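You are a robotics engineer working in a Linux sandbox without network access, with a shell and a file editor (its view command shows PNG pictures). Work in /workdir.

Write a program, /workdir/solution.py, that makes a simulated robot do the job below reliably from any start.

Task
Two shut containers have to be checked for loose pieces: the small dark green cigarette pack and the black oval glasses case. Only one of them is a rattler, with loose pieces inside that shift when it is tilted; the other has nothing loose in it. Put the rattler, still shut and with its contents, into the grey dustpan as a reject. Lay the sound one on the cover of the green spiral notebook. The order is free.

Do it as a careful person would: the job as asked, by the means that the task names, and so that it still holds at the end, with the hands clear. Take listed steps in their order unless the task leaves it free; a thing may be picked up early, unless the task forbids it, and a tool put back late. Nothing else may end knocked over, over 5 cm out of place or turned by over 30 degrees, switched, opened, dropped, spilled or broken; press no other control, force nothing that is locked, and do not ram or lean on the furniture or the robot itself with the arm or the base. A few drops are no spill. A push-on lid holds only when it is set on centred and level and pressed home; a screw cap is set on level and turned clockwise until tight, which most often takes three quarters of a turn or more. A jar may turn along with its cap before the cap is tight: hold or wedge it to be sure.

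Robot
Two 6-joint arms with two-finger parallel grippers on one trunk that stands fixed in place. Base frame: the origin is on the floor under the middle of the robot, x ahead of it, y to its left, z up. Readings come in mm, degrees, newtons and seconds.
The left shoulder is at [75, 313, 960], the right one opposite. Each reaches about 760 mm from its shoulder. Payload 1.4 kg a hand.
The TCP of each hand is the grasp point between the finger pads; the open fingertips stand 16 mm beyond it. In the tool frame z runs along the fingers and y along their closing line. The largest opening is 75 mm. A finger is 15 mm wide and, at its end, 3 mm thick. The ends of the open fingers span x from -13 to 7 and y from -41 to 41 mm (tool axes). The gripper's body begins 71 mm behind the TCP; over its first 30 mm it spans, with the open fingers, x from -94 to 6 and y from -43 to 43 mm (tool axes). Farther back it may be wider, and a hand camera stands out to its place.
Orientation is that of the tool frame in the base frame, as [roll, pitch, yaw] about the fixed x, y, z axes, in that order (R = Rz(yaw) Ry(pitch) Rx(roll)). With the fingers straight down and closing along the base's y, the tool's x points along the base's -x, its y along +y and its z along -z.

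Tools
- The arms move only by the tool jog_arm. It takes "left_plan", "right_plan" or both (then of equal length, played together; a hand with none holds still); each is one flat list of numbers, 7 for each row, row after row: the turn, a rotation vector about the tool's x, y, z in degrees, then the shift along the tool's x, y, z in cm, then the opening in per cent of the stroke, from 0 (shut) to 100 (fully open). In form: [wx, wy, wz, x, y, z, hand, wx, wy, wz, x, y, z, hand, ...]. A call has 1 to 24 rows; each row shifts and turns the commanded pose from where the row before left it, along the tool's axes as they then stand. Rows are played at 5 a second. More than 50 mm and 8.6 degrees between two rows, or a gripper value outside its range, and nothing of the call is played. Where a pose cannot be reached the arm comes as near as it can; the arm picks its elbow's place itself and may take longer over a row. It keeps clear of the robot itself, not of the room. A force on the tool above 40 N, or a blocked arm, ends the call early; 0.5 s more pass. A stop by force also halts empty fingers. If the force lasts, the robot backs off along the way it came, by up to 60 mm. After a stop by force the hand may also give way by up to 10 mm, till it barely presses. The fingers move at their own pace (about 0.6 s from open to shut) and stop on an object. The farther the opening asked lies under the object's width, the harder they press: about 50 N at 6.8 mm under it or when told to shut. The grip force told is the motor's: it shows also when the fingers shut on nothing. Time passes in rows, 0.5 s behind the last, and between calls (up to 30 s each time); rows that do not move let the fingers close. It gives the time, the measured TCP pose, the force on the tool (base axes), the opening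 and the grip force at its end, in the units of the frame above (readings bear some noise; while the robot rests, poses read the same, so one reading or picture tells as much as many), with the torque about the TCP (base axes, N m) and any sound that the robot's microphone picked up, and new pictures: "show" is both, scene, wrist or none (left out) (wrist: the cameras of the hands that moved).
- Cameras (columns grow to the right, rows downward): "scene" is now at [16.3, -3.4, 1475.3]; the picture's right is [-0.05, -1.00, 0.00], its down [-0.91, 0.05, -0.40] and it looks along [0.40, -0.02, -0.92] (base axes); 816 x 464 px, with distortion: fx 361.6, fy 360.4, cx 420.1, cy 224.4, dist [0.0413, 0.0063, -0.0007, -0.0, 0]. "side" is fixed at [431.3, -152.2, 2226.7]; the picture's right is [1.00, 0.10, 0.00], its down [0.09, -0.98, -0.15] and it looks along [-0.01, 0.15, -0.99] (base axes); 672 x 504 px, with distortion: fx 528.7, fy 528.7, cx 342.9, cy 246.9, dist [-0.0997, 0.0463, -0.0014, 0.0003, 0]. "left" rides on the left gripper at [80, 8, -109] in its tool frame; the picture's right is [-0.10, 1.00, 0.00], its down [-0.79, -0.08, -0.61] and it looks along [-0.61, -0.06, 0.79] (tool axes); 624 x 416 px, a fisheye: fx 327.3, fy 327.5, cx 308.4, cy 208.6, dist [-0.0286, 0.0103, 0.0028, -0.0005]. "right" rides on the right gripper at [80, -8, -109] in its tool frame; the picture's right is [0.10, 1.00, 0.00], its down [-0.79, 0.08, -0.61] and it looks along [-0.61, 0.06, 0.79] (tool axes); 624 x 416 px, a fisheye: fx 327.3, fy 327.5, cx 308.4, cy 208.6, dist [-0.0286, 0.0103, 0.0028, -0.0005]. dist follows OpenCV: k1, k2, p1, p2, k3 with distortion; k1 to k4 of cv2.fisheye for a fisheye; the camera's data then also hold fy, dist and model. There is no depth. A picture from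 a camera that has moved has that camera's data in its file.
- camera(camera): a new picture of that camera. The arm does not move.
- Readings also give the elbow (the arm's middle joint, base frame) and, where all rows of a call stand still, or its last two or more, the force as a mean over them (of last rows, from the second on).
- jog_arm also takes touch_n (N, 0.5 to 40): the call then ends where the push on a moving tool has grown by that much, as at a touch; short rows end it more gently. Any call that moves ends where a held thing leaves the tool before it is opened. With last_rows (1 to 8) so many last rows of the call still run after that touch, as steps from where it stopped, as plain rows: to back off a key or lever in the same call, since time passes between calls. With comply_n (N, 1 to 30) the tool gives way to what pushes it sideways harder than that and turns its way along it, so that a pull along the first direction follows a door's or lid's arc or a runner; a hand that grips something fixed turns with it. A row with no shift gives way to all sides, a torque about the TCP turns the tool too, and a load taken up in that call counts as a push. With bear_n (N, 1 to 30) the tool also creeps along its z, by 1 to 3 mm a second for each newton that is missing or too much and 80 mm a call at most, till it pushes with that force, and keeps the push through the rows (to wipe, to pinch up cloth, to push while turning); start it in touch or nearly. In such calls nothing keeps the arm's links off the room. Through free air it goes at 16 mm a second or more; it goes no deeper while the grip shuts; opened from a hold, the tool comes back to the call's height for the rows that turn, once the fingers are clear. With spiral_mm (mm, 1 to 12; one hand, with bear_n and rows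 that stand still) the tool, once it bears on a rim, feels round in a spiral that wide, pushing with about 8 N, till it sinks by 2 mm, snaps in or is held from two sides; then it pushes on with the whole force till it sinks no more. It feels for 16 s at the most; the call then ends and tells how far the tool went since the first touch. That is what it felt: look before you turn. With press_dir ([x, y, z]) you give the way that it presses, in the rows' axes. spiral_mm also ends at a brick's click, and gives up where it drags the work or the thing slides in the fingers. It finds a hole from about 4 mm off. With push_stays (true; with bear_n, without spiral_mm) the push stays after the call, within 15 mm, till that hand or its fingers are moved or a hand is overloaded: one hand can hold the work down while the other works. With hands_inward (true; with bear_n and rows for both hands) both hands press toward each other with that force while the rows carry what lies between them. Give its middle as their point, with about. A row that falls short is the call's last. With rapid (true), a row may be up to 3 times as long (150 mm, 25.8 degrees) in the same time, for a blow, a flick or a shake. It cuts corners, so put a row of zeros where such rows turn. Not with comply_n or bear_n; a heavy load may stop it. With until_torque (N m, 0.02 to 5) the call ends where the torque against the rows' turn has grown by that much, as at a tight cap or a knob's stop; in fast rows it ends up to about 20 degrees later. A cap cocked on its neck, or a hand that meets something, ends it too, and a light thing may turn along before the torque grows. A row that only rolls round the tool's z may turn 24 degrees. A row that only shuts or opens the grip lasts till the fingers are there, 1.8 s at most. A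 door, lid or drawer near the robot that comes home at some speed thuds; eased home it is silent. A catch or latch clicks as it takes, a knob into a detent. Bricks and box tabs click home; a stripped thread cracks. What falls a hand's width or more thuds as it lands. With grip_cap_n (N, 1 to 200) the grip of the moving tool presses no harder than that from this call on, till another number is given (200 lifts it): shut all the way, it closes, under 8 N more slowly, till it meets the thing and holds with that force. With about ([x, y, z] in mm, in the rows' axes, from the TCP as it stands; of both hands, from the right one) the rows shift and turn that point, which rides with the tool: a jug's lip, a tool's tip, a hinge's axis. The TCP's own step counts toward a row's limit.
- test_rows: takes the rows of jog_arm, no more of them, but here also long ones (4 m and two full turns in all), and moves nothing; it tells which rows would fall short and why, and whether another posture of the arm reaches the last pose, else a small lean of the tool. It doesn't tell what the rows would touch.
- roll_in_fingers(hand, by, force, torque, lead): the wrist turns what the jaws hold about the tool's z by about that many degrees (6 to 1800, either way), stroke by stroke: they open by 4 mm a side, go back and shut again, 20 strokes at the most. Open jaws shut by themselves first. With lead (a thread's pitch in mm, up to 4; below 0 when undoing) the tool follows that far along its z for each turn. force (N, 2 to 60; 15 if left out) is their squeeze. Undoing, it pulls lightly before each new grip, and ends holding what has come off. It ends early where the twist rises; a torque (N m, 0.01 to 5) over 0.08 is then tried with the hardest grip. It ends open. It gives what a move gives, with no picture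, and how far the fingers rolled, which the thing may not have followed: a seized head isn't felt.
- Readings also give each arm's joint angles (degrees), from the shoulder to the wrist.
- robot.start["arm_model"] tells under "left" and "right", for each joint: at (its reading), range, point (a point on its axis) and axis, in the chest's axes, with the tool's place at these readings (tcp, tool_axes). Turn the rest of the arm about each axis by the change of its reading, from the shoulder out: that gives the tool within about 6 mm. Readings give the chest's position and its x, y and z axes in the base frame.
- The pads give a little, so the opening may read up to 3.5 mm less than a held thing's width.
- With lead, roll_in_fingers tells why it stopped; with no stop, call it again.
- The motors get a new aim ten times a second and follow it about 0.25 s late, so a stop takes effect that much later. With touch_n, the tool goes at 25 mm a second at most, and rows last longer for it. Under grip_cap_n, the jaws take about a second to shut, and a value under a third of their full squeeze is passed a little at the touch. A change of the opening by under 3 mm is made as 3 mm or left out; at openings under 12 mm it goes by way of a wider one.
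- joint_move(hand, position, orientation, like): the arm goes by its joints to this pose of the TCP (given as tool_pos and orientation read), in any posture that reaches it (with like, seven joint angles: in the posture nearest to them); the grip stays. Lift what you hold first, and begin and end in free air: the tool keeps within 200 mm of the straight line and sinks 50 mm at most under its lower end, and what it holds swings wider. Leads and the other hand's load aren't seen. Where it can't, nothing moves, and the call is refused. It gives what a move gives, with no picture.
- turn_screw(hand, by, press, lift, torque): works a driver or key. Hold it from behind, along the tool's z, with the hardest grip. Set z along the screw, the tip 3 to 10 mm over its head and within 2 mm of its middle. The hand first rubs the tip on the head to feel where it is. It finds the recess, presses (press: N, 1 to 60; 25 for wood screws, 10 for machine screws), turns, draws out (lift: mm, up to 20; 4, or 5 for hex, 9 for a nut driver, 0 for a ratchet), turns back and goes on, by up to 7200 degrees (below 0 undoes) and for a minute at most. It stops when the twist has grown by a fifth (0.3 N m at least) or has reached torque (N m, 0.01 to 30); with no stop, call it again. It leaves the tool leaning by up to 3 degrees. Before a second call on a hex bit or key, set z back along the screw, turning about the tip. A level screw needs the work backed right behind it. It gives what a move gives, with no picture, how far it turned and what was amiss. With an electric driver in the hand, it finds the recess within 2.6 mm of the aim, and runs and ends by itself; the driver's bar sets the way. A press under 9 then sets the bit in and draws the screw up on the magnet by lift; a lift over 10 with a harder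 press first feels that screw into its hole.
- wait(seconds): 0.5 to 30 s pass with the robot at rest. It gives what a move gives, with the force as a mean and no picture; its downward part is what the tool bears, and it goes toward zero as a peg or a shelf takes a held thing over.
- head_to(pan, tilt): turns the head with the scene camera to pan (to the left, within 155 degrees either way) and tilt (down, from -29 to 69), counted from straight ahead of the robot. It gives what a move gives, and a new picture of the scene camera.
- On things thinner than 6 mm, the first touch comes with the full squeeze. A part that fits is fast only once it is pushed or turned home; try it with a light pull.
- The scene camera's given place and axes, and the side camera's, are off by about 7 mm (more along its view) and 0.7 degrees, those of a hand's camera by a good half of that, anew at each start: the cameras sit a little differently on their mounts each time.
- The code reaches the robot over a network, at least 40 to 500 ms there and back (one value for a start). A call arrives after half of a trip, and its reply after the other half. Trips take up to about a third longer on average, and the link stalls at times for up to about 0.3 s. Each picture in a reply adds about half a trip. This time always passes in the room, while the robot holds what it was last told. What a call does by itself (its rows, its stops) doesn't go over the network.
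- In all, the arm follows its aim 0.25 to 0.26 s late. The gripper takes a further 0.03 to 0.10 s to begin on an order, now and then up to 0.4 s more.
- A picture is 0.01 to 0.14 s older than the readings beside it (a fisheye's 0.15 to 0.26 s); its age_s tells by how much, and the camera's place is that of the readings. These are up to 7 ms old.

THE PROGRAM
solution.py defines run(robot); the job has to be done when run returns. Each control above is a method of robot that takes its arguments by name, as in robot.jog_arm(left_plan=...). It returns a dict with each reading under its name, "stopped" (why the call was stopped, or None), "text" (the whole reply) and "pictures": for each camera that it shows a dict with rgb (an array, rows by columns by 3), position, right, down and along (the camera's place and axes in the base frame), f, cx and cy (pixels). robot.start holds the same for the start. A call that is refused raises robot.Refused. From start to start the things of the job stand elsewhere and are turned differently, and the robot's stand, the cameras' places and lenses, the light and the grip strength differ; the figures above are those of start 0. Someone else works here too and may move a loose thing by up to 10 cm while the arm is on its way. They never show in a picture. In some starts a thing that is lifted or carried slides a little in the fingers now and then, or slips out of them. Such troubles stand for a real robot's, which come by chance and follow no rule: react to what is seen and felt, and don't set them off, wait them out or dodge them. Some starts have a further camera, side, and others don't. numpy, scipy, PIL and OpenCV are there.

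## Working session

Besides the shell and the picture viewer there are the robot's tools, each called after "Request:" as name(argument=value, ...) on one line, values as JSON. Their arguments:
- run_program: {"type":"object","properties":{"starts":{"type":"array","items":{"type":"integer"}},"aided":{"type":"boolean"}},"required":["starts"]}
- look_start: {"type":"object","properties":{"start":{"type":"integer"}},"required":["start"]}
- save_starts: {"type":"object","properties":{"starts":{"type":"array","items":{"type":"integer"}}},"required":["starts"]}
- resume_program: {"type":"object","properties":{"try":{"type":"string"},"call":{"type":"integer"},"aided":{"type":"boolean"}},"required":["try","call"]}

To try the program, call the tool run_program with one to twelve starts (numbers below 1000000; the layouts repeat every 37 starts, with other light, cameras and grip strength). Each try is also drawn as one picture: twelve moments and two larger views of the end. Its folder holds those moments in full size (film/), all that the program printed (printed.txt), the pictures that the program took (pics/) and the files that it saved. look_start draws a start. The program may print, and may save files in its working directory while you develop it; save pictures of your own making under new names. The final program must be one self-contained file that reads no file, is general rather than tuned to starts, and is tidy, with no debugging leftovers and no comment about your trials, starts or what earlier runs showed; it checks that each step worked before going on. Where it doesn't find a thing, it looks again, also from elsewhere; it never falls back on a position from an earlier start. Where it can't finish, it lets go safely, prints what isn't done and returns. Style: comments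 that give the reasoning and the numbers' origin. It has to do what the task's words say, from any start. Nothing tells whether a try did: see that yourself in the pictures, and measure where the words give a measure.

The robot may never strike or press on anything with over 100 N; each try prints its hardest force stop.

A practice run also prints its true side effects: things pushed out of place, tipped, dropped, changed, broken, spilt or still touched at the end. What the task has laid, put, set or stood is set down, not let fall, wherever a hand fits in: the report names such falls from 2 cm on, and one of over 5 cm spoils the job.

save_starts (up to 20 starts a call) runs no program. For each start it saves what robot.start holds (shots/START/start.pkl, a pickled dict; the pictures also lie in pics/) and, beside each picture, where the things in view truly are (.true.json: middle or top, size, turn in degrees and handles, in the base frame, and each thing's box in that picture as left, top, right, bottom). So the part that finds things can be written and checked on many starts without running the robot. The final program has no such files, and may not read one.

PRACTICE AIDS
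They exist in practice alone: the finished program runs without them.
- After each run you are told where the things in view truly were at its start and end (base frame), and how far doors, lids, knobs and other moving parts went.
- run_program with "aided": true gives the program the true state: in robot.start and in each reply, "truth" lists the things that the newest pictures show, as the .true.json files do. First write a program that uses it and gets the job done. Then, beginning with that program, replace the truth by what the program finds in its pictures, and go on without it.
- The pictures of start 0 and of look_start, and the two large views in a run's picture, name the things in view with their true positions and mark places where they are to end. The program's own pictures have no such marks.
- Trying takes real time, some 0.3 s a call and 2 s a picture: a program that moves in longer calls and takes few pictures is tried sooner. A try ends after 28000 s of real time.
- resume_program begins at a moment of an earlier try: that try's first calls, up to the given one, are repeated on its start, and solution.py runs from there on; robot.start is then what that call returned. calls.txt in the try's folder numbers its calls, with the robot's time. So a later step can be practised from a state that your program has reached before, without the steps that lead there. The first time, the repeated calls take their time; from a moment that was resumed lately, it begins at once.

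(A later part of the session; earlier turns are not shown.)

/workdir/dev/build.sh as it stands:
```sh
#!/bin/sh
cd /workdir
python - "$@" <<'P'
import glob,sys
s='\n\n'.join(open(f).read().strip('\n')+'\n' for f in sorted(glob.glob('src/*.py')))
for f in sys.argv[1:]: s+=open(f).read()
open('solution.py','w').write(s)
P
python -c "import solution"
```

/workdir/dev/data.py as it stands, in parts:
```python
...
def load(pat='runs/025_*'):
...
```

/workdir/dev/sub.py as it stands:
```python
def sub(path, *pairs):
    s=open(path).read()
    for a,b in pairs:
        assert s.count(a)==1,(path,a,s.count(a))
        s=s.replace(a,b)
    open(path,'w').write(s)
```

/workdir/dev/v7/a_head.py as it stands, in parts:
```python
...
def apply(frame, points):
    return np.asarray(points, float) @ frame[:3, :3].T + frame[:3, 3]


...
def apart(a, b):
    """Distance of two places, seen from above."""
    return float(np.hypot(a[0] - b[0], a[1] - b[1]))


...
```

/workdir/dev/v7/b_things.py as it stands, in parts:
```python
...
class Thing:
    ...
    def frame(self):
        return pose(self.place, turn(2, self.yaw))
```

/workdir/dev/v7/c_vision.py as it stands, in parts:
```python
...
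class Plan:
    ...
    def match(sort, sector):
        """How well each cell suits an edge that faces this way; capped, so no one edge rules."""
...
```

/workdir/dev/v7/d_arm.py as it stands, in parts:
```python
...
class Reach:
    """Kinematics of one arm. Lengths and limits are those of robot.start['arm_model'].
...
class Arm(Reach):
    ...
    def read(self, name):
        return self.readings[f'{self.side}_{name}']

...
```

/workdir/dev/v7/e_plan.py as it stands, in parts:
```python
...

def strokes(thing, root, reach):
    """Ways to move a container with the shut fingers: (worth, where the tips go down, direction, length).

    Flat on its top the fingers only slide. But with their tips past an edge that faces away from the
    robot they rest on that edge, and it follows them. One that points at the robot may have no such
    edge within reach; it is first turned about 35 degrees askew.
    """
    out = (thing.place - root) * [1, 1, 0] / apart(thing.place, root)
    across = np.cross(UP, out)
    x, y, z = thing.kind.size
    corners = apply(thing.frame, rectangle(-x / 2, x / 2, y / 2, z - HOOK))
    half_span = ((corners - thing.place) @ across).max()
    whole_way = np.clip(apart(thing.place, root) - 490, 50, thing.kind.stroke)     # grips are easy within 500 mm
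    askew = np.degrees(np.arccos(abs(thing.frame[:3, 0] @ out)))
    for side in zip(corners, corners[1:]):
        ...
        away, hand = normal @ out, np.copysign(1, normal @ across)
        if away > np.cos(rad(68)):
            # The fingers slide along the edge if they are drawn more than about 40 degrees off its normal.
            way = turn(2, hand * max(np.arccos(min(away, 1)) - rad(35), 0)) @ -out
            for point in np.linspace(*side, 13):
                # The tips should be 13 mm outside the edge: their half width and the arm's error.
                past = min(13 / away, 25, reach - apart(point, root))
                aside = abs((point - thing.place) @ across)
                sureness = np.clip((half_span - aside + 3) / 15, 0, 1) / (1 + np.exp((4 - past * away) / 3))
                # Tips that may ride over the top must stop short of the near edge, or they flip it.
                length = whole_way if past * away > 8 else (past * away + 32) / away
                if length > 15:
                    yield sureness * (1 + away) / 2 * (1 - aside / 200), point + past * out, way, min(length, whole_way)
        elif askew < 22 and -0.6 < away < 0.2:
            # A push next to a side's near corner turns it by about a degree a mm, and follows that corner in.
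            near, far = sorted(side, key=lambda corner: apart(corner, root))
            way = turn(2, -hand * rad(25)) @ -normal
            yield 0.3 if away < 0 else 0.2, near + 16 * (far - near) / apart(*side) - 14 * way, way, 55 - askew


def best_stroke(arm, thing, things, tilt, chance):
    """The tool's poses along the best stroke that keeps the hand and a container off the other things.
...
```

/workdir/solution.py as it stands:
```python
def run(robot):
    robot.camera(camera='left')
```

Request:
resume_program(try="056_start765", call=19)

```text
start 765: the program ran to its end; ended at 60 s after 1 calls; force stops 0; side effects: cigarette pack lid is still touched; picture: runs/060_start765/film.png
truly, at the start (base frame, mm): cigarette pack middle [800.0, 327.0, 753.0], turned -63.0 degrees; dustpan middle [423.0, -368.0, 775.0], turned 90.0 degrees; glasses case middle [377.0, 281.0, 763.0], turned -147.0 degrees; notebook middle [467.0, 63.0, 749.0], turned 87.0 degrees
truly, at the end (base frame, mm): cigarette pack middle [717.0, 370.0, 758.0], turned -53.0 degrees; dustpan middle [423.0, -368.0, 775.0], turned 90.0 degrees; glasses case middle [377.0, 281.0, 763.0], turned -147.0 degrees; notebook middle [467.0, 63.0, 749.0], turned 87.0 degrees; cigarette pack lid middle [753.0, 397.0, 760.0], turned to 14.0 degrees (shut 0.0, open 150.0); cover of the pale pink paperback book middle [873.0, 589.0, 751.0], turned to -0.0 degrees (shut 0.0, open 180.0); front half of the pale pink paperback book middle [873.0, 589.0, 749.0], turned to -0.0 degrees (shut 0.0, open 180.0); pale pink paperback book middle [874.0, 589.0, 745.0], turned -41.0 degrees; cover of the white paperback book middle [990.0, 458.0, 754.0], turned to -0.0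 degrees (shut 0.0, open 180.0); front half of the white paperback book middle [990.0, 458.0, 751.0], turned to -0.0 degrees (shut 0.0, open 180.0); white paperback book middle [990.0, 458.0, 746.0], turned -23.0 degrees; black paperback book middle [826.0, 689.0, 755.0], turned -91.0 degrees; front half of the black paperback book middle [826.0, 689.0, 765.0], turned to -0.0 degrees (shut 0.0, open 180.0); cover of the black paperback book middle [826.0, 689.0, 771.0], turned to -0.0 degrees (shut 0.0, open 180.0)
truly, parts that move: cigarette pack lid turns from 0 (shut) to 150 (open) degrees: -0 at the start, -0 to 14 on the way, 14 at the end; cover of the pale pink paperback book turns from 0 (shut) to 180 (open) degrees: -0 at the start, -0 to -0 on the way, -0 at the end; front half of the pale pink paperback book turns from 0 (shut) to 180 (open) degrees: -0 at the start, -0 to -0 on the way, -0 at the end; cover of the white paperback book turns from 0 (shut) to 180 (open) degrees: -0 at the start, -0 to -0 on the way, -0 at the end; front half of the white paperback book turns from 0 (shut) to 180 (open) degrees: -0 at the start, -0 to -0 on the way, -0 at the end; cover of the black paperback book turns from 0 (shut) to 180 (open) degrees: -0 at the start, -0 to -0 on the way, -0 at the end; front half of the black paperback book turns from 0 (shut) to 180 (open) degrees: -0 at the start, -0 to -0 on the way, -0 at the end
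```

```bash
cd /workdir && cp dev/final_v7.py solution.py && export OMP_NUM_THREADS=1 && ls shots | wc -l && ls shots | tr '\n' ' ' && ls shots/148 shots/148/pics && python - <<'EOF'
import json,glob,numpy as np
for s in range(148,185):
    f=glob.glob(f'shots/{s}/**/*scene.true.json',recursive=True)+glob.glob(f'shots/{s}/**/*side.true.json',recursive=True)+glob.glob(f'shots/{s}/**/*left.true.json',recursive=True)
    for g in f:
        t=json.load(open(g))
        if s==148: print(str(t)[:600]); 
        break
EOF
grep -l "pack" runs/05[35]_start*/trace.txt | head -3; sed -n 1,30p runs/055_start237/trace.txt | cut -c1-220
```

```text
60
0 1 10 100 101 102 103 104 105 106 107 108 109 11 110 111 112 113 114 115 116 117 118 119 12 13 14 15 16 17 18 19 2 20 21 22 23 24 25 26 27 28 29 3 30 31 32 33 34 35 36 37 38 39 4 5 6 7 8 9 runs/053_start222/trace.txt
runs/053_start223/trace.txt
runs/053_start224/trace.txt
== survey
1 l t2.2 n7 at[144 567 1002] err[-3 -1 -1] e89 F[-2 -7 -4] w74.9 g0   
2 r t5.2 n11 at[150 -569 1001] err[3 -1 -3] e88 F[1 -5 1] w74.9 g0   
   see pack [777 318 743] 97  q0.99 s1.00 [0.0 0.0] TRUE [769 314 753] 8.0 t0
   see case [372 242 743] 119  q0.99 s1.00 [0.0 0.0] TRUE [366 244 763] -61.0 t1
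   see notebook [621 120 743] 168  q1.00 s1.00 [0.0 0.0] TRUE [619 125 749] -101.0 t0
   see dustpan [481 -210 743] 90  q0.94 s1.00 [0.0 0.0] TRUE [473 -268 775] 90.0 t0
== pull_in pack [777 318 743] 97
4 l t15.2 n24 at[798 314 843] err[-0 -0 6] e43 F[-5 0 1] w0.0 g43 T[769 314 753] t0  
   see pack [788 314 715] 97  q0.94 s1.00 [-1.5 -1.9] TRUE [769 314 753] 8.0 t0
5 l t19.6 n16 at[794 344 776] err[3 -2 9] e41 F[-3 0 2] w0.0 g43 T[769 314 753] t0  
   see pack [789 320 715] 97  q0.79 s0.54 [-1.2 -0.8] TRUE [769 314 753] 8.0 t0
6 l t21.7 n5 at[792 349 733] err[5 -4 13] e32 F[2 -0 1] w0.0 g42 T[769 314 753] t0  
7 l t22.6 n1 at[796 347 762] err[18 -3 45] e39 F[-11 -0 7] w0.0 g43 T[768 314 753] t0  
8 l t23.7 n2 at[781 349 747] err[18 -2 28] e38 F[5 0 -0] w0.0 g42 T[768 314 753] t0  
9 l t25.8 n7 at[760 348 830] err[1 -2 -8] e50 F[8 0 -2] w0.0 g43 T[766 314 753] t0  
== survey
10 l t29.8 n16 at[149 570 1004] err[2 2 0] e88 F[2 4 2] w74.9 g0 T[766 314 753] t0  
   see pack [774 318 743] 98  q0.99 s1.00 [0.0 0.0] TRUE [766 314 753] 9.0 t0
   see case [372 242 743] 119  q0.97 s1.00 [0.0 0.0] TRUE [366 244 763] -61.0 t1
   see notebook [621 120 743] 168  q1.00 s1.00 [0.0 0.0] TRUE [619 125 749] -101.0 t0
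   see dustpan [481 -210 743] 90  q0.95 s1.00 [0.0 0.0] TRUE [473 -268 775] 90.0 t0
== pull_in pack [784 315 715] 98
12 l t38.7 n20 at[793 348 813] err[1 1 5] e47 F[-5 0 2] w0.0 g45 T[766 314 753] t0  
   see pack [787 314 714] 98  q0.93 s1.00 [-1.2 -2.6] TRUE [766 314 753] 9.0 t0
14 l t45.6 n25 at[794 343 777] err[4 -1 11] e40 F[2 0 2] w0.0 g45 T[766 314 753] t0  
   see pack [788 322 714] 98  q0.83 s1.00 [0.2 -4.0] TRUE [766 314 753] 9.0 t0
15 l t47.6 n5 at[789 348 723] err[3 -4 6] e31 F[3 0 1] w0.0 g45 T[766 315 753] t0  
16 l t48.8 n2 at[796 350 768] err[20 -1 45] e40 F[3 -1 1] w0.0 g45 T[764 315 753] t0  
17 l t50.1 n2 at[773 349 746] err[12 -2 21] e42 F[3 -1 -1] w0.0 g45 T[764 315 753] t0  ls: cannot access 'shots/148': No such file or directory
ls: cannot access 'shots/148/pics': No such file or directory
```

```bash
cd /workdir && export OMP_NUM_THREADS=1 && cat > dev/t60.py <<'EOF'
# head's and hand's verdict on the pack's ends against the truth, from the logged traces
import re,glob,numpy as np,collections
C=collections.Counter(); bad=[]
for f in sorted(glob.glob('runs/04[0-9]_*/trace.txt')+glob.glob('runs/05[0-5]_*/trace.txt')):
    who=None
    for l in open(f):
        if l.startswith('=='): who=l.split()[1]
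        m=re.match(r'\s+see pack \[(\S+) (\S+) (\S+)\] (\S+)\s+q(\S+) .*TRUE \[(\S+) (\S+) (\S+)\] (\S+) t(\S+)',l)
        if m and who=='survey':
            v=list(map(float,m.groups()))
            d=(v[3]-v[8]-90+180)%360-180
            far=v[5]>620
            if np.hypot(v[0]-v[5],v[1]-v[6])<40 and v[9]<10:
                C[far,abs(d)<90]+=1
                if abs(d)>90: bad.append((f,l.strip()))
print(C); [print(b) for b in bad[:20]]
EOF
python dev/t60.py; ls shots/0; python - <<'EOF'
import json,glob,numpy as np
for s in range(37):
    for g in glob.glob(f'/workdir/shots/{s}/**/*.true.json',recursive=True):
        t=json.load(open(g))
        t=t if isinstance(t,list) else t.get('things',t)
        p=[x for x in t if x['name']=='cigarette pack']
        if p:
            p=p[0]
            if s==0: print(p)
            m=p.get('middle'); y=[v for k,v in p.items() if 'turn' in k][0]
            b=np.degrees(np.arctan2(m[1]-300,m[0]-60))
            print(s,m,'dist',round(np.hypot(m[0]-60,m[1]-300)),'lid vs out',round((y+90-b+180)%360-180)); break
EOF
```

```text
Counter({(False, True): 370, (True, True): 233})
pics
start.pkl
{'name': 'cigarette pack', 'centre': [619.0, 269.0, 753.0], 'size': [46.0, 76.0, 21.0], 'yaw': -146.0, 'tilt': 0, 'foot_top_z': [743.0, 764.0], 'box': [409, 167, 435, 198]}Traceback (most recent call last):
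  File "<stdin>", line 10, in <module>
IndexError: list index out of range
```

```bash
cd /workdir && export OMP_NUM_THREADS=1 && cat > dev/t61.py <<'EOF'
# which stroke is chosen for a pack at various distances and turns
import sys,json,glob,numpy as np,importlib.util
def load(p):
    s=importlib.util.spec_from_file_location('m'+str(abs(hash(p))),p); m=importlib.util.module_from_spec(s); sys.modules[s.name]=m; s.loader.exec_module(m); return m
for p in sys.argv[1:]:
    S=load(p); arm=S.Reach('left'); print(p)
    for D in (640,680,710,740):
        row=[]
        for a in (0,8,15,20,23,26,30,35,40,45,55,70,90):
            th=S.Thing(S.PACK,np.array([60+D,300,743.]),np.radians(a))
            path=S.best_stroke(arm,th,[],np.eye(3),np.random.default_rng(1))
            if path is None: row.append(f'{a}:none'); continue
            tips=[S.apply(np.linalg.inv(th.frame),S.apply(t,S.TIP)) for t in path]
            row.append(f'{a}:({tips[0][0]:.0f},{tips[0][1]:.0f})L{np.linalg.norm(tips[-1]-tips[0]):.0f}')
        print(D,' '.join(row))
EOF
python dev/t61.py solution.py; python - <<'EOF'
import json,glob,numpy as np
out=[]
for s in range(37):
    for g in glob.glob(f'/workdir/shots/{s}/**/*.true.json',recursive=True):
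        t=json.load(open(g))
        t=t if isinstance(t,list) else t.get('things',t)
        p=[x for x in t if x['name']=='cigarette pack']
        if p:
            p=p[0]; m=p['centre']; y=p['yaw']
            b=np.degrees(np.arctan2(m[1]-300,m[0]-60))
            out.append(f"{s}: d{round(np.hypot(m[0]-60,m[1]-300))} lid{round((y+90-b+180)%360-180)}"); break
print('; '.join(out))
EOF
```

```text
solution.py
640 0:(57,-4)L100 8:(57,-6)L100 15:(57,-15)L100 20:(57,-24)L100 23:(57,-29)L100 26:(57,-29)L100 30:(57,-31)L100 35:(57,-32)L100 40:(57,-34)L100 45:(42,-36)L100 55:(9,-36)L100 70:(5,-36)L100 90:(0,-36)L100
680 0:(57,-4)L100 8:(57,-6)L100 15:(57,-15)L100 20:(57,-24)L100 23:(57,-29)L100 26:(57,-29)L100 30:(57,-31)L100 35:(57,-32)L100 40:(57,-34)L100 45:(42,-36)L100 55:(9,-36)L100 70:(5,-36)L100 90:(0,-36)L100
710 0:(47,-4)L35 8:(49,11)L37 15:(50,6)L39 20:(51,5)L42 23:(51,1)L42 26:(52,-0)L44 30:(53,-1)L100 35:(54,-3)L100 40:(15,-36)L100 45:(13,-36)L100 55:(9,-36)L100 70:(5,-36)L100 90:(0,-36)L100
740 0:(-22,36)L55 8:(-22,36)L47 15:(-22,36)L40 20:(-22,36)L35 23:(1,-33)L100 26:(0,-34)L100 30:(-1,-35)L100 35:(-5,-35)L100 40:(-8,-35)L100 45:(-11,-34)L100 55:(-16,-31)L100 70:(-34,-29)L41 90:(0,-17)L26
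0: d560 lid-53; 1: d716 lid85; 2: d714 lid144; 3: d691 lid169; 4: d548 lid92; 5: d553 lid-16; 6: d602 lid-156; 7: d614 lid82; 8: d659 lid-54; 9: d709 lid37; 10: d622 lid1; 11: d569 lid133; 12: d503 lid-71; 13: d556 lid66; 14: d682 lid6; 15: d709 lid97; 16: d569 lid164; 17: d616 lid170; 18: d605 lid59; 19: d674 lid-95; 20: d710 lid158; 21: d738 lid-62; 22: d692 lid174; 23: d686 lid167; 24: d672 lid164; 25: d740 lid25; 26: d535 lid172; 27: d734 lid-57; 28: d678 lid121; 29: d697 lid-95; 30: d739 lid-75; 31: d674 lid157; 32: d635 lid-62; 33: d582 lid115; 34: d741 lid1; 35: d736 lid-37; 36: d596 lid51
```

```bash
cd /workdir && export OMP_NUM_THREADS=1 && grep -n "def strokes" -A 36 src/*.py | cut -c1-20 | head -2 && python - <<'EOF'
import sys; sys.path.insert(0,'dev')
from sub import sub
import glob
f=[g for g in glob.glob('src/*.py') if 'def strokes' in open(g).read()][0]
sub(f,
("""                sureness = np.clip((half_span - aside + 3) / 15, 0, 1) / (1 + np.exp((4 - past * away) / 3))
""","""                sureness = np.clip((half_span - aside + 3) / 15, 0, 1) / (1 + np.exp((4 - past * away) / 3))
                # The pack's lid is hinged 12 mm from its +x end. Pressed on beyond that it gapes: the last resort.
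                if thing.kind is PACK and (point + past * out - thing.place) @ thing.frame[:3, 0] > x / 2 - 12:
                    sureness *= 0.1
"""))
EOF
sh dev/build.sh && awk 'length>120' solution.py | wc -l && python dev/t61.py solution.py
```

```text
src/e_plan.py:193:de
src/e_plan.py-194-  
0
solution.py
640 0:(-22,-36)L55 8:(-22,36)L47 15:(-22,36)L40 20:(-22,36)L35 23:(23,-33)L100 26:(22,-34)L100 30:(22,-35)L100 35:(19,-36)L100 40:(15,-36)L100 45:(13,-36)L100 55:(9,-36)L100 70:(5,-36)L100 90:(0,-36)L100
680 0:(-22,-36)L55 8:(-22,36)L47 15:(-22,36)L40 20:(-22,36)L35 23:(23,-33)L100 26:(22,-34)L100 30:(22,-36)L100 35:(19,-36)L100 40:(15,-36)L100 45:(13,-36)L100 55:(9,-36)L100 70:(5,-36)L100 90:(0,-36)L100
710 0:(-22,-36)L55 8:(-22,36)L47 15:(-22,36)L40 20:(-22,36)L35 23:(23,-33)L100 26:(22,-34)L100 30:(22,-35)L100 35:(19,-36)L100 40:(15,-36)L100 45:(13,-36)L100 55:(9,-36)L100 70:(5,-36)L100 90:(0,-36)L100
740 0:(-22,36)L55 8:(-22,36)L47 15:(-22,36)L40 20:(-22,36)L35 23:(1,-33)L100 26:(0,-34)L100 30:(-1,-35)L100 35:(-5,-35)L100 40:(-8,-35)L100 45:(-11,-34)L100 55:(-16,-31)L100 70:(-34,-29)L41 90:(0,-17)L26
```

```bash
cd /workdir && sh dev/build.sh dev/tail.py
```

```text
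(no output)
```

Request:
run_program(starts=[1119,1120,1124,1135,1144,1145,1156,1157,1161,1172,1181,1182], aided=true)

```text
start 1119: the program ran to its end; ended at 216 s after 90 calls; force stops 0; side effects: none; picture: runs/061_start1119/film.png
truly, at the start (base frame, mm): cigarette pack middle [762.0, 202.0, 753.0], turned -61.0 degrees; dustpan middle [473.0, -318.0, 775.0], turned 90.0 degrees; glasses case middle [418.0, 340.0, 763.0], turned -34.0 degrees; notebook middle [466.0, 34.0, 749.0], turned -28.0 degrees
truly, at the end (base frame, mm): cigarette pack middle [460.0, -273.0, 757.0], turned -105.0 degrees; dustpan middle [474.0, -318.0, 775.0], turned 90.0 degrees; glasses case middle [472.0, 47.0, 776.0], turned -120.0 degrees; notebook middle [466.0, 34.0, 749.0], turned -28.0 degrees
truly, parts that move: cigarette pack lid turns from 0 (shut) to 150 (open) degrees: -0 at the start, -0 to 0.1 on the way, 0 at the end; cover of the yellow paperback book turns from 0 (shut) to 180 (open) degrees: -0 at the start, -0 to -0 on the way, -0 at the end; front half of the yellow paperback book turns from 0 (shut) to 180 (open) degrees: -0 at the start, -0 to -0 on the way, -0 at the end; cover of the blue paperback book turns from 0 (shut) to 180 (open) degrees: -0 at the start, -0 to -0 on the way, -0 at the end; front half of the blue paperback book turns from 0 (shut) to 180 (open) degrees: -0 at the start, -0 to -0 on the way, -0 at the end; cover of the white paperback book turns from 0 (shut) to 180 (open) degrees: -0 at the start, -0 to -0 on the way, -0 at the end; front half of the white paperback book turns from 0 (shut) to 180 (open) degrees: -0 at the start, -0 to -0 on the way, -0 at the end; cover of the pale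 pink paperback book turns from 0 (shut) to 180 (open) degrees: -0 at the start, -0 to -0 on the way, -0 at the end
Tilted the glasses case: nothing was heard or felt.
Tilted the cigarette pack: nothing was heard or felt.
No rattle was heard or felt in either; the cigarette pack is the reject by elimination.
Done: the glasses case lies on the notebook.
Done: the cigarette pack lies in the dustpan.

start 1120: the program ran to its end; ended at 172 s after 77 calls; force stops 0; side effects: none; picture: runs/061_start1120/film.png
truly, at the start (base frame, mm): cigarette pack middle [682.0, 322.0, 753.0], turned -87.0 degrees; dustpan middle [423.0, -318.0, 775.0], turned 90.0 degrees; glasses case middle [333.0, 218.0, 763.0], turned -60.0 degrees; notebook middle [573.0, 88.0, 749.0], turned -83.0 degrees; cover of the yellow paperback book middle [648.0, -112.0, 775.0], turned to -0.0 degrees (shut 0.0, open 180.0); front half of the yellow paperback book middle [648.0, -112.0, 772.0], turned to -0.0 degrees (shut 0.0, open 180.0); yellow paperback book middle [648.0, -112.0, 765.0], turned -94.0 degrees; cover of the blue paperback book middle [650.0, -115.0, 760.0], turned to -0.0 degrees (shut 0.0, open 180.0)
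truly, at the end (base frame, mm): cigarette pack middle [413.0, -268.0, 757.0], turned -101.0 degrees; dustpan middle [423.0, -318.0, 775.0], turned 90.0 degrees; glasses case middle [567.0, 84.0, 776.0], turned 8.0 degrees; notebook middle [573.0, 88.0, 749.0], turned -83.0 degrees
truly, parts that move: cover of the yellow paperback book turns from 0 (shut) to 180 (open) degrees: -0 at the start, -0 to -0 on the way, -0 at the end; front half of the yellow paperback book turns from 0 (shut) to 180 (open) degrees: -0 at the start, -0 to -0 on the way, -0 at the end; cover of the blue paperback book turns from 0 (shut) to 180 (open) degrees: -0 at the start, -0 to -0 on the way, -0 at the end; cigarette pack lid turns from 0 (shut) to 150 (open) degrees: -0 at the start, -0 to 0.7 on the way, -0 at the end; front half of the blue paperback book turns from 0 (shut) to 180 (open) degrees: -0 at the start, -0 to -0 on the way, -0 at the end; cover of the pale pink paperback book turns from 0 (shut) to 180 (open) degrees: -0 at the start, -0 to -0 on the way, -0 at the end; front half of the pale pink paperback book turns from 0 (shut) to 180 (open) degrees: -0 at the start, -0 to -0 on the way, -0 at the end; cover of the white paperback book turns from 0 (shut) to 180 (open) degrees: -0 at the start, -0 to -0 on the way, -0 at the end
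Tilted the glasses case: nothing was heard or felt.
Tilted the cigarette pack: nothing was heard or felt.
No rattle was heard or felt in either; the cigarette pack is the reject by elimination.
Done: the glasses case lies on the notebook.
Done: the cigarette pack lies in the dustpan.

start 1124: the program ran to its end; ended at 271 s after 121 calls; force stops 0; side effects: none; picture: runs/061_start1124/film.png
truly, at the start (base frame, mm): cigarette pack middle [709.0, 509.0, 753.0], turned -66.0 degrees; dustpan middle [470.0, -240.0, 775.0], turned -86.0 degrees; glasses case middle [496.0, 307.0, 763.0], turned 79.0 degrees; notebook middle [621.0, 99.0, 749.0], turned -103.0 degrees
truly, at the end (base frame, mm): cigarette pack middle [465.0, -279.0, 757.0], turned -71.0 degrees; dustpan middle [470.0, -240.0, 775.0], turned -86.0 degrees; glasses case middle [628.0, 97.0, 776.0], turned -14.0 degrees; notebook middle [621.0, 99.0, 749.0], turned -103.0 degrees
truly, parts that move: cigarette pack lid turns from 0 (shut) to 150 (open) degrees: -0 at the start, -0 to -0 on the way, -0 at the end; cover of the black paperback book turns from 0 (shut) to 180 (open) degrees: -0 at the start, -0 to -0 on the way, -0 at the end; front half of the black paperback book turns from 0 (shut) to 180 (open) degrees: -0 at the start, -0 to -0 on the way, -0 at the end; cover of the pale pink paperback book turns from 0 (shut) to 180 (open) degrees: -0 at the start, -0 to -0 on the way, -0 at the end; front half of the pale pink paperback book turns from 0 (shut) to 180 (open) degrees: -0 at the start, -0 to -0 on the way, -0 at the end; cover of the white paperback book turns from 0 (shut) to 180 (open) degrees: -0 at the start, -0 to -0 on the way,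 -0 at the end; front half of the white paperback book turns from 0 (shut) to 180 (open) degrees: -0 at the start, -0 to -0 on the way, -0 at the end; cover of the yellow paperback book turns from 0 (shut) to 180 (open) degrees: -0 at the start, -0 to -0 on the way, -0 at the end
Tilted the glasses case: nothing was heard or felt.
Tilted the cigarette pack: nothing was heard or felt.
No rattle was heard or felt in either; the cigarette pack is the reject by elimination.
Done: the glasses case lies on the notebook.
Done: the cigarette pack lies in the dustpan.

start 1135: the program ran to its end; ended at 200 s after 96 calls; force stops 0; side effects: none; picture: runs/061_start1135/film.png
truly, at the start (base frame, mm): cigarette pack middle [800.0, 327.0, 753.0], turned -63.0 degrees; dustpan middle [423.0, -368.0, 775.0], turned 90.0 degrees; glasses case middle [377.0, 281.0, 763.0], turned -147.0 degrees; notebook middle [467.0, 63.0, 749.0], turned 87.0 degrees
truly, at the end (base frame, mm): cigarette pack middle [420.0, -329.0, 757.0], turned -107.0 degrees; dustpan middle [424.0, -365.0, 775.0], turned 90.0 degrees; glasses case middle [461.0, 70.0, 776.0], turned 179.0 degrees; notebook middle [467.0, 63.0, 749.0], turned 87.0 degrees
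truly, parts that move: cigarette pack lid turns from 0 (shut) to 150 (open) degrees: -0 at the start, -0 to -0 on the way, 0 at the end; cover of the white paperback book turns from 0 (shut) to 180 (open) degrees: -0 at the start, -0 to -0 on the way, -0 at the end; front half of the white paperback book turns from 0 (shut) to 180 (open) degrees: -0 at the start, -0 to -0 on the way, -0 at the end; cover of the pale pink paperback book turns from 0 (shut) to 180 (open) degrees: -0 at the start, -0 to -0 on the way, -0 at the end; front half of the pale pink paperback book turns from 0 (shut) to 180 (open) degrees: -0 at the start, -0 to -0 on the way, -0 at the end; cover of the black paperback book turns from 0 (shut) to 180 (open) degrees: -0 at the start, -0 to -0 on the way, -0 at the end; front half of the black paperback book turns from 0 (shut) to 180 (open) degrees: -0 at the start, -0 to -0 on the way, -0 at the end; cover of the yellow paperback book turns from 0 (shut) to 180 (open) degrees: -0 at the start, -0 to -0 on the way, -0 at the end
Tilted the glasses case: nothing was heard or felt.
Tilted the cigarette pack: nothing was heard or felt.
No rattle was heard or felt in either; the cigarette pack is the reject by elimination.
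Done: the glasses case lies on the notebook.
Done: the cigarette pack lies in the dustpan.

start 1144: the program ran to its end; ended at 244 s after 113 calls; force stops 0; side effects: none; picture: runs/061_start1144/film.png
truly, at the start (base frame, mm): cigarette pack middle [800.0, 342.0, 753.0], turned -86.0 degrees; dustpan middle [427.0, -325.0, 775.0], turned -101.0 degrees; glasses case middle [391.0, 227.0, 763.0], turned -88.0 degrees; notebook middle [503.0, 19.0, 749.0], turned 76.0 degrees
truly, at the end (base frame, mm): cigarette pack middle [431.0, -366.0, 757.0], turned 89.0 degrees; dustpan middle [427.0, -325.0, 775.0], turned -101.0 degrees; glasses case middle [522.0, 31.0, 776.0], turned -15.0 degrees; notebook middle [503.0, 19.0, 749.0], turned 77.0 degrees; cigarette pack lid middle [389.0, -365.0, 760.0], turned to 0.0 degrees (shut 0.0, open 150.0)
truly, parts that move: cigarette pack lid turns from 0 (shut) to 150 (open) degrees: -0 at the start, -0 to -0 on the way, 0 at the end; cover of the white paperback book turns from 0 (shut) to 180 (open) degrees: -0 at the start, -0 to -0 on the way, -0 at the end; front half of the white paperback book turns from 0 (shut) to 180 (open) degrees: -0 at the start, -0 to -0 on the way, -0 at the end; cover of the pale pink paperback book turns from 0 (shut) to 180 (open) degrees: -0 at the start, -0 to -0 on the way, -0 at the end; front half of the pale pink paperback book turns from 0 (shut) to 180 (open) degrees: -0 at the start, -0 to -0 on the way, -0 at the end; cover of the black paperback book turns from 0 (shut) to 180 (open) degrees: -0 at the start, -0 to -0 on the way, -0 at the end; front half of the black paperback book turns from 0 (shut) to 180 (open) degrees: -0 at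 the start, -0 to -0 on the way, -0 at the end; cover of the yellow paperback book turns from 0 (shut) to 180 (open) degrees: -0 at the start, -0 to -0 on the way, -0 at the end
Tilted the glasses case: nothing was heard or felt.
Tilted the cigarette pack: nothing was heard or felt.
No rattle was heard or felt in either; the cigarette pack is the reject by elimination.
Done: the glasses case lies on the notebook.
Done: the cigarette pack lies in the dustpan.

start 1145: the program ran to its end; ended at 257 s after 112 calls; force stops 0; side effects: none; picture: runs/061_start1145/film.png
truly, at the start (base frame, mm): cigarette pack middle [794.0, 251.0, 753.0], turned -131.0 degrees; dustpan middle [432.0, -275.0, 775.0], turned -79.0 degrees; glasses case middle [396.0, 323.0, 763.0], turned 103.0 degrees; notebook middle [615.0, 48.0, 749.0], turned 108.0 degrees
truly, at the end (base frame, mm): cigarette pack middle [443.0, -334.0, 757.0], turned -62.0 degrees; dustpan middle [432.0, -275.0, 775.0], turned -79.0 degrees; glasses case middle [594.0, 60.0, 776.0], turned -160.0 degrees; notebook middle [615.0, 48.0, 749.0], turned 108.0 degrees
truly, parts that move: cigarette pack lid turns from 0 (shut) to 150 (open) degrees: -0 at the start, -0 to -0 on the way, -0 at the end; cover of the white paperback book turns from 0 (shut) to 180 (open) degrees: -0 at the start, -0 to -0 on the way, -0 at the end; front half of the white paperback book turns from 0 (shut) to 180 (open) degrees: -0 at the start, -0 to -0 on the way, -0 at the end; cover of the pale pink paperback book turns from 0 (shut) to 180 (open) degrees: -0 at the start, -0 to -0 on the way, -0 at the end; front half of the pale pink paperback book turns from 0 (shut) to 180 (open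) degrees: -0 at the start, -0 to -0 on the way, -0 at the end; cover of the black paperback book turns from 0 (shut) to 180 (open) degrees: -0 at the start, -0 to -0 on the way, -0 at the end; front half of the black paperback book turns from 0 (shut) to 180 (open) degrees: -0 at the start, -0 to -0 on the way, -0 at the end; front half of the yellow paperback book turns from 0 (shut) to 180 (open) degrees: -0 at the start, -0 to -0 on the way, -0 at the end
Tilted the glasses case: nothing was heard or felt.
Tilted the cigarette pack: nothing was heard or felt.
No rattle was heard or felt in either; the cigarette pack is the reject by elimination.
Done: the glasses case lies on the notebook.
Done: the cigarette pack lies in the dustpan.

start 1156: the program ran to its end; ended at 233 s after 103 calls; force stops 0; side effects: none; picture: runs/061_start1156/film.png
truly, at the start (base frame, mm): cigarette pack middle [762.0, 202.0, 753.0], turned -61.0 degrees; dustpan middle [473.0, -318.0, 775.0], turned 90.0 degrees; glasses case middle [418.0, 340.0, 763.0], turned -34.0 degrees; notebook middle [466.0, 34.0, 749.0], turned -28.0 degrees
truly, at the end (base frame, mm): cigarette pack middle [482.0, -266.0, 757.0], turned -106.0 degrees; dustpan middle [473.0, -318.0, 775.0], turned 90.0 degrees; glasses case middle [479.0, 53.0, 776.0], turned -121.0 degrees; notebook middle [466.0, 34.0, 749.0], turned -28.0 degrees
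truly, parts that move: cigarette pack lid turns from 0 (shut) to 150 (open) degrees: -0 at the start, -0 to 0.1 on the way, -0 at the end; cover of the yellow paperback book turns from 0 (shut) to 180 (open) degrees: -0 at the start, -0 to -0 on the way, -0 at the end; front half of the yellow paperback book turns from 0 (shut) to 180 (open) degrees: -0 at the start, -0 to -0 on the way, -0 at the end; cover of the blue paperback book turns from 0 (shut) to 180 (open) degrees: -0 at the start, -0 to -0 on the way, -0 at the end; front half of the blue paperback book turns from 0 (shut) to 180 (open) degrees: -0 at the start, -0 to -0 on the way, -0 at the end; cover of the white paperback book turns from 0 (shut) to 180 (open) degrees: -0 at the start, -0 to -0 on the way, -0 at the end; front half of the white paperback book turns from 0 (shut) to 180 (open) degrees: -0 at the start, -0 to -0 on the way, -0 at the end; cover of the pale pink paperback book turns from 0 (shut) to 180 (open) degrees: -0 at the start, -0 to -0 on the way, -0 at the end
Tilted the glasses case: nothing was heard or felt.
Tilted the cigarette pack: nothing was heard or felt.
No rattle was heard or felt in either; the cigarette pack is the reject by elimination.
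Done: the glasses case lies on the notebook.
Done: the cigarette pack lies in the dustpan.

start 1157: the program ran to its end; ended at 205 s after 90 calls; force stops 0; side effects: none; picture: runs/061_start1157/film.png
truly, at the start (base frame, mm): cigarette pack middle [682.0, 322.0, 753.0], turned -87.0 degrees; dustpan middle [423.0, -318.0, 775.0], turned 90.0 degrees; glasses case middle [333.0, 218.0, 763.0], turned -60.0 degrees; notebook middle [573.0, 88.0, 749.0], turned -83.0 degrees; cover of the yellow paperback book middle [648.0, -112.0, 775.0], turned to -0.0 degrees (shut 0.0, open 180.0); front half of the yellow paperback book middle [648.0, -112.0, 772.0], turned to -0.0 degrees (shut 0.0, open 180.0); yellow paperback book middle [648.0, -112.0, 765.0], turned -94.0 degrees; cover of the blue paperback book middle [650.0, -115.0, 760.0], turned to -0.0 degrees (shut 0.0, open 180.0)
truly, at the end (base frame, mm): cigarette pack middle [415.0, -265.0, 757.0], turned -100.0 degrees; dustpan middle [423.0, -318.0, 775.0], turned 90.0 degrees; glasses case middle [563.0, 90.0, 776.0], turned 6.0 degrees; notebook middle [573.0, 88.0, 749.0], turned -83.0 degrees
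truly, parts that move: cover of the yellow paperback book turns from 0 (shut) to 180 (open) degrees: -0 at the start, -0 to -0 on the way, -0 at the end; front half of the yellow paperback book turns from 0 (shut) to 180 (open) degrees: -0 at the start, -0 to -0 on the way, -0 at the end; cover of the blue paperback book turns from 0 (shut) to 180 (open) degrees: -0 at the start, -0 to -0 on the way, -0 at the end; cigarette pack lid turns from 0 (shut) to 150 (open) degrees: -0 at the start, -0 to -0 on the way, -0 at the end; cover of the pale pink paperback book turns from 0 (shut) to 180 (open) degrees: -0 at the start, -0 to -0 on the way, -0 at the end; front half of the pale pink paperback book turns from 0 (shut) to 180 (open) degrees: -0 at the start, -0 to -0 on the way, -0 at the end; cover of the white paperback book turns from 0 (shut) to 180 (open) degrees: -0 at the start, -0 to -0 on the way, -0 at the end; front half of the white paperback book turns from 0 (shut) to 180 (open) degrees: -0 at the start, -0 to -0 on the way, -0 at the end
Tilted the glasses case: nothing was heard or felt.
Tilted the cigarette pack: nothing was heard or felt.
No rattle was heard or felt in either; the cigarette pack is the reject by elimination.
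Done: the glasses case lies on the notebook.
Done: the cigarette pack lies in the dustpan.

start 1161: the program ran to its end; ended at 235 s after 105 calls; force stops 0; side effects: none; picture: runs/061_start1161/film.png
truly, at the start (base frame, mm): cigarette pack middle [709.0, 509.0, 753.0], turned -66.0 degrees; dustpan middle [470.0, -240.0, 775.0], turned -86.0 degrees; glasses case middle [496.0, 307.0, 763.0], turned 79.0 degrees; notebook middle [621.0, 99.0, 749.0], turned -103.0 degrees
truly, at the end (base frame, mm): cigarette pack middle [468.0, -279.0, 757.0], turned -71.0 degrees; dustpan middle [470.0, -240.0, 775.0], turned -86.0 degrees; glasses case middle [623.0, 103.0, 776.0], turned -13.0 degrees; notebook middle [621.0, 99.0, 749.0], turned -103.0 degrees
truly, parts that move: cigarette pack lid turns from 0 (shut) to 150 (open) degrees: -0 at the start, -0 to -0 on the way, -0 at the end; cover of the pale pink paperback book turns from 0 (shut) to 180 (open) degrees: -0 at the start, -0 to -0 on the way, -0 at the end; front half of the pale pink paperback book turns from 0 (shut) to 180 (open) degrees: -0 at the start, -0 to -0 on the way, -0 at the end; cover of the black paperback book turns from 0 (shut) to 180 (open) degrees: -0 at the start, -0 to -0 on the way, -0 at the end; front half of the black paperback book turns from 0 (shut) to 180 (open) degrees: -0 at the start, -0 to -0 on the way, -0 at the end; cover of the white paperback book turns from 0 (shut) to 180 (open) degrees: -0 at the start, -0 to -0 on the way, -0 at the end; front half of the white paperback book turns from 0 (shut) to 180 (open) degrees: -0 at the start, -0 to -0 on the way, -0 at the end; cover of the yellow paperback book turns from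 0 (shut) to 180 (open) degrees: -0 at the start, -0 to -0 on the way, -0 at the end
Tilted the glasses case: nothing was heard or felt.
Tilted the cigarette pack: nothing was heard or felt.
No rattle was heard or felt in either; the cigarette pack is the reject by elimination.
Done: the glasses case lies on the notebook.
Done: the cigarette pack lies in the dustpan.

start 1172: the program ran to its end; ended at 222 s after 102 calls; force stops 0; side effects: none; picture: runs/061_start1172/film.png
truly, at the start (base frame, mm): cigarette pack middle [800.0, 327.0, 753.0], turned -63.0 degrees; dustpan middle [423.0, -368.0, 775.0], turned 90.0 degrees; glasses case middle [377.0, 281.0, 763.0], turned -147.0 degrees; notebook middle [467.0, 63.0, 749.0], turned 87.0 degrees
truly, at the end (base frame, mm): cigarette pack middle [436.0, -340.0, 757.0], turned 73.0 degrees; dustpan middle [423.0, -368.0, 775.0], turned 90.0 degrees; glasses case middle [470.0, 57.0, 776.0], turned 174.0 degrees; notebook middle [467.0, 63.0, 749.0], turned 87.0 degrees; cigarette pack lid middle [396.0, -327.0, 760.0], turned to -0.0 degrees (shut 0.0, open 150.0)
truly, parts that move: cigarette pack lid turns from 0 (shut) to 150 (open) degrees: -0 at the start, -0 to -0 on the way, -0 at the end; cover of the white paperback book turns from 0 (shut) to 180 (open) degrees: -0 at the start, -0 to -0 on the way, -0 at the end; front half of the white paperback book turns from 0 (shut) to 180 (open) degrees: -0 at the start, -0 to -0 on the way, -0 at the end; cover of the pale pink paperback book turns from 0 (shut) to 180 (open) degrees: -0 at the start, -0 to -0 on the way, -0 at the end; front half of the pale pink paperback book turns from 0 (shut) to 180 (open)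 degrees: -0 at the start, -0 to -0 on the way, -0 at the end; cover of the black paperback book turns from 0 (shut) to 180 (open) degrees: -0 at the start, -0 to -0 on the way, -0 at the end; front half of the black paperback book turns from 0 (shut) to 180 (open) degrees: -0 at the start, -0 to -0 on the way, -0 at the end; cover of the yellow paperback book turns from 0 (shut) to 180 (open) degrees: -0 at the start, -0 to -0 on the way, -0 at the end
Tilted the glasses case: nothing was heard or felt.
Tilted the cigarette pack: nothing was heard or felt.
No rattle was heard or felt in either; the cigarette pack is the reject by elimination.
Done: the glasses case lies on the notebook.
Done: the cigarette pack lies in the dustpan.

start 1181: the program ran to its end; ended at 286 s after 123 calls; force stops 0; side effects: none; picture: runs/061_start1181/film.png
truly, at the start (base frame, mm): cigarette pack middle [800.0, 342.0, 753.0], turned -86.0 degrees; dustpan middle [427.0, -325.0, 775.0], turned -101.0 degrees; glasses case middle [391.0, 227.0, 763.0], turned -88.0 degrees; notebook middle [503.0, 19.0, 749.0], turned 76.0 degrees
truly, at the end (base frame, mm): cigarette pack middle [428.0, -351.0, 757.0], turned -90.0 degrees; dustpan middle [427.0, -325.0, 775.0], turned -101.0 degrees; glasses case middle [515.0, 42.0, 776.0], turned -15.0 degrees; notebook middle [503.0, 19.0, 749.0], turned 77.0 degrees
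truly, parts that move: cigarette pack lid turns from 0 (shut) to 150 (open) degrees: -0 at the start, -0 to 0.1 on the way, -0 at the end; cover of the pale pink paperback book turns from 0 (shut) to 180 (open) degrees: -0 at the start, -0 to -0 on the way, -0 at the end; front half of the pale pink paperback book turns from 0 (shut) to 180 (open) degrees: -0 at the start, -0 to -0 on the way, -0 at the end; cover of the white paperback book turns from 0 (shut) to 180 (open) degrees: -0 at the start, -0 to -0 on the way, -0 at the end; front half of the white paperback book turns from 0 (shut) to 180 (open) degrees: -0 at the start, -0 to -0 on the way, -0 at the end; cover of the black paperback book turns from 0 (shut) to 180 (open) degrees: -0 at the start, -0 to -0 on the way, -0 at the end; front half of the black paperback book turns from 0 (shut) to 180 (open) degrees: -0 at the start, -0 to -0 on the way, -0 at the end; cover of the yellow paperback book turns from 0 (shut) to 180 (open) degrees: -0 at the start, -0 to -0 on the way, -0 at the end
Tilted the glasses case: nothing was heard or felt.
Tilted the cigarette pack: nothing was heard or felt.
No rattle was heard or felt in either; the cigarette pack is the reject by elimination.
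Done: the glasses case lies on the notebook.
Done: the cigarette pack lies in the dustpan.

start 1182: the program ran to its end; ended at 229 s after 97 calls; force stops 0; side effects: none; picture: runs/061_start1182/film.png
truly, at the start (base frame, mm): cigarette pack middle [794.0, 251.0, 753.0], turned -131.0 degrees; dustpan middle [432.0, -275.0, 775.0], turned -79.0 degrees; glasses case middle [396.0, 323.0, 763.0], turned 103.0 degrees; notebook middle [615.0, 48.0, 749.0], turned 108.0 degrees
truly, at the end (base frame, mm): cigarette pack middle [446.0, -309.0, 757.0], turned 117.0 degrees; dustpan middle [432.0, -275.0, 775.0], turned -79.0 degrees; glasses case middle [579.0, 59.0, 776.0], turned -158.0 degrees; notebook middle [615.0, 48.0, 749.0], turned 108.0 degrees; cigarette pack lid middle [408.0, -328.0, 760.0], turned to -0.0 degrees (shut 0.0, open 150.0)
truly, parts that move: cigarette pack lid turns from 0 (shut) to 150 (open) degrees: -0 at the start, -0 to -0 on the way, -0 at the end; cover of the white paperback book turns from 0 (shut) to 180 (open) degrees: -0 at the start, -0 to -0 on the way, -0 at the end; front half of the white paperback book turns from 0 (shut) to 180 (open) degrees: -0 at the start, -0 to -0 on the way, -0 at the end; cover of the pale pink paperback book turns from 0 (shut) to 180 (open) degrees: -0 at the start, -0 to -0 on the way, -0 at the end; front half of the pale pink paperback book turns from 0 (shut) to 180 (open) degrees: -0 at the start, -0 to -0 on the way, -0 at the end; cover of the black paperback book turns from 0 (shut) to 180 (open) degrees: -0 at the start, -0 to -0 on the way, -0 at the end; front half of the black paperback book turns from 0 (shut) to 180 (open) degrees: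 -0 at the start, -0 to -0 on the way, -0 at the end; front half of the yellow paperback book turns from 0 (shut) to 180 (open) degrees: -0 at the start, -0 to -0 on the way, -0 at the end
Tilted the glasses case: nothing was heard or felt.
Tilted the cigarette pack: nothing was heard or felt.
No rattle was heard or felt in either; the cigarette pack is the reject by elimination.
Done: the glasses case lies on the notebook.
Done: the cigarette pack lies in the dustpan.
```

```bash
cd /workdir && python - <<'EOF'
import re,glob,numpy as np
for f in sorted(glob.glob('runs/061_*/trace.txt')):
    who=None; out=[]; last=None
    for l in open(f):
        if l.startswith('=='):
            who=l.split()[1]
            if who in('pull_in','bring','pick_up') and 'pack' in l and last: out.append(f'{who[:4]}{last}')
        m=re.match(r'\s+see pack .*TRUE \[(\S+) (\S+) (\S+)\] (\S+) t(\S+)',l)
        if m and who=='survey':
            v=list(map(float,m.groups())); b=np.degrees(np.arctan2(v[1]-300,v[0]-60))
            last=f'({np.hypot(v[0]-60,v[1]-300):.0f},{(v[3]+90-b+180)%360-180:.0f})'
    print(f[5:18],' '.join(out))
EOF
```

```text
061_start1119 pull(709,37) pull(634,23) pick(611,-4) pick(339,76)
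061_start1120 pick(622,1) pick(459,47)
061_start1124 pull(682,6) pull(687,26) pull(656,-4) pull(663,-26) pull(644,7) pull(650,28) pick(613,3) pick(602,6)
061_start1135 pull(740,25) pull(702,56) pull(608,81) pick(517,84) pick(507,5)
061_start1144 pull(741,1) pull(746,-21) pull(754,-36) pull(674,-68) pull(580,-68) pick(492,-48) pick(528,-25)
061_start1145 pull(736,-37) pull(632,-84) pull(539,-83) pick(497,-83) pick(465,42)
061_start1156 pull(709,37) pull(638,18) pull(641,30) pick(612,3) pick(354,61)
061_start1157 pull(622,1) pull(627,27) pick(605,-2) pick(473,51)
061_start1161 pull(682,6) pull(687,26) pull(657,-8) pull(664,-30) pick(633,-1) pick(600,20)
061_start1172 pull(740,25) pull(714,44) pull(620,79) pull(532,86) pick(490,98) pick(508,-129)
061_start1181 pull(741,1) pull(744,21) pull(751,35) pull(669,28) pull(642,-5) pull(648,-28) pick(616,-2) pick(351,73)
061_start1182 pull(736,-37) pull(634,-81) pull(544,-101) pick(499,-97) pick(442,-97)
```

```bash
cd /workdir && mkdir -p dev/v8 && cp src/*.py dev/v8/ && python - <<'EOF'
import sys; sys.path.insert(0,'dev')
from sub import sub
sub('src/e_plan.py',
("""    edge within reach; it is first turned about 35 degrees askew.
""","""    edge within reach, or only its lid; it is first turned about 40 degrees askew.
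"""),
("""            # A push next to a side's near corner turns it by about a degree a mm, and follows that corner in.
""","""            # A push next to a side's near corner turns it by a degree for each 1.5 mm, and follows that corner in.
"""),
("""            yield 0.3 if away < 0 else 0.2, near + 16 * (far - near) / apart(*side) - 14 * way, way, 55 - askew
""","""            start = near + 16 * (far - near) / apart(*side) - 14 * way
            yield 0.3 if away < 0 else 0.2, start, way, 14 + 1.5 * (40 - askew)
"""))
EOF
sh dev/build.sh dev/tail.py; awk 'length>120' src/*.py | wc -l
cat > dev/t62.py <<'EOF'
import re,glob,sys,numpy as np
for f in sorted(glob.glob(f'runs/{sys.argv[1]}_*/trace.txt')):
    who=None; out=[]; last=None
    for l in open(f):
        if l.startswith('=='):
            who=l.split()[1]
            if who in('pull_in','bring','pick_up') and 'pack' in l and last: out.append(f'{who[:4]}{last}')
        m=re.match(r'\s+see pack .*TRUE \[(\S+) (\S+) (\S+)\] (\S+) t(\S+)',l)
        if m and who=='survey':
            v=list(map(float,m.groups())); b=np.degrees(np.arctan2(v[1]-300,v[0]-60))
            last=f'({np.hypot(v[0]-60,v[1]-300):.0f},{(v[3]+90-b+180)%360-180:.0f})'
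    print(f[5:18],' '.join(out))
EOF
```

```text
0
```

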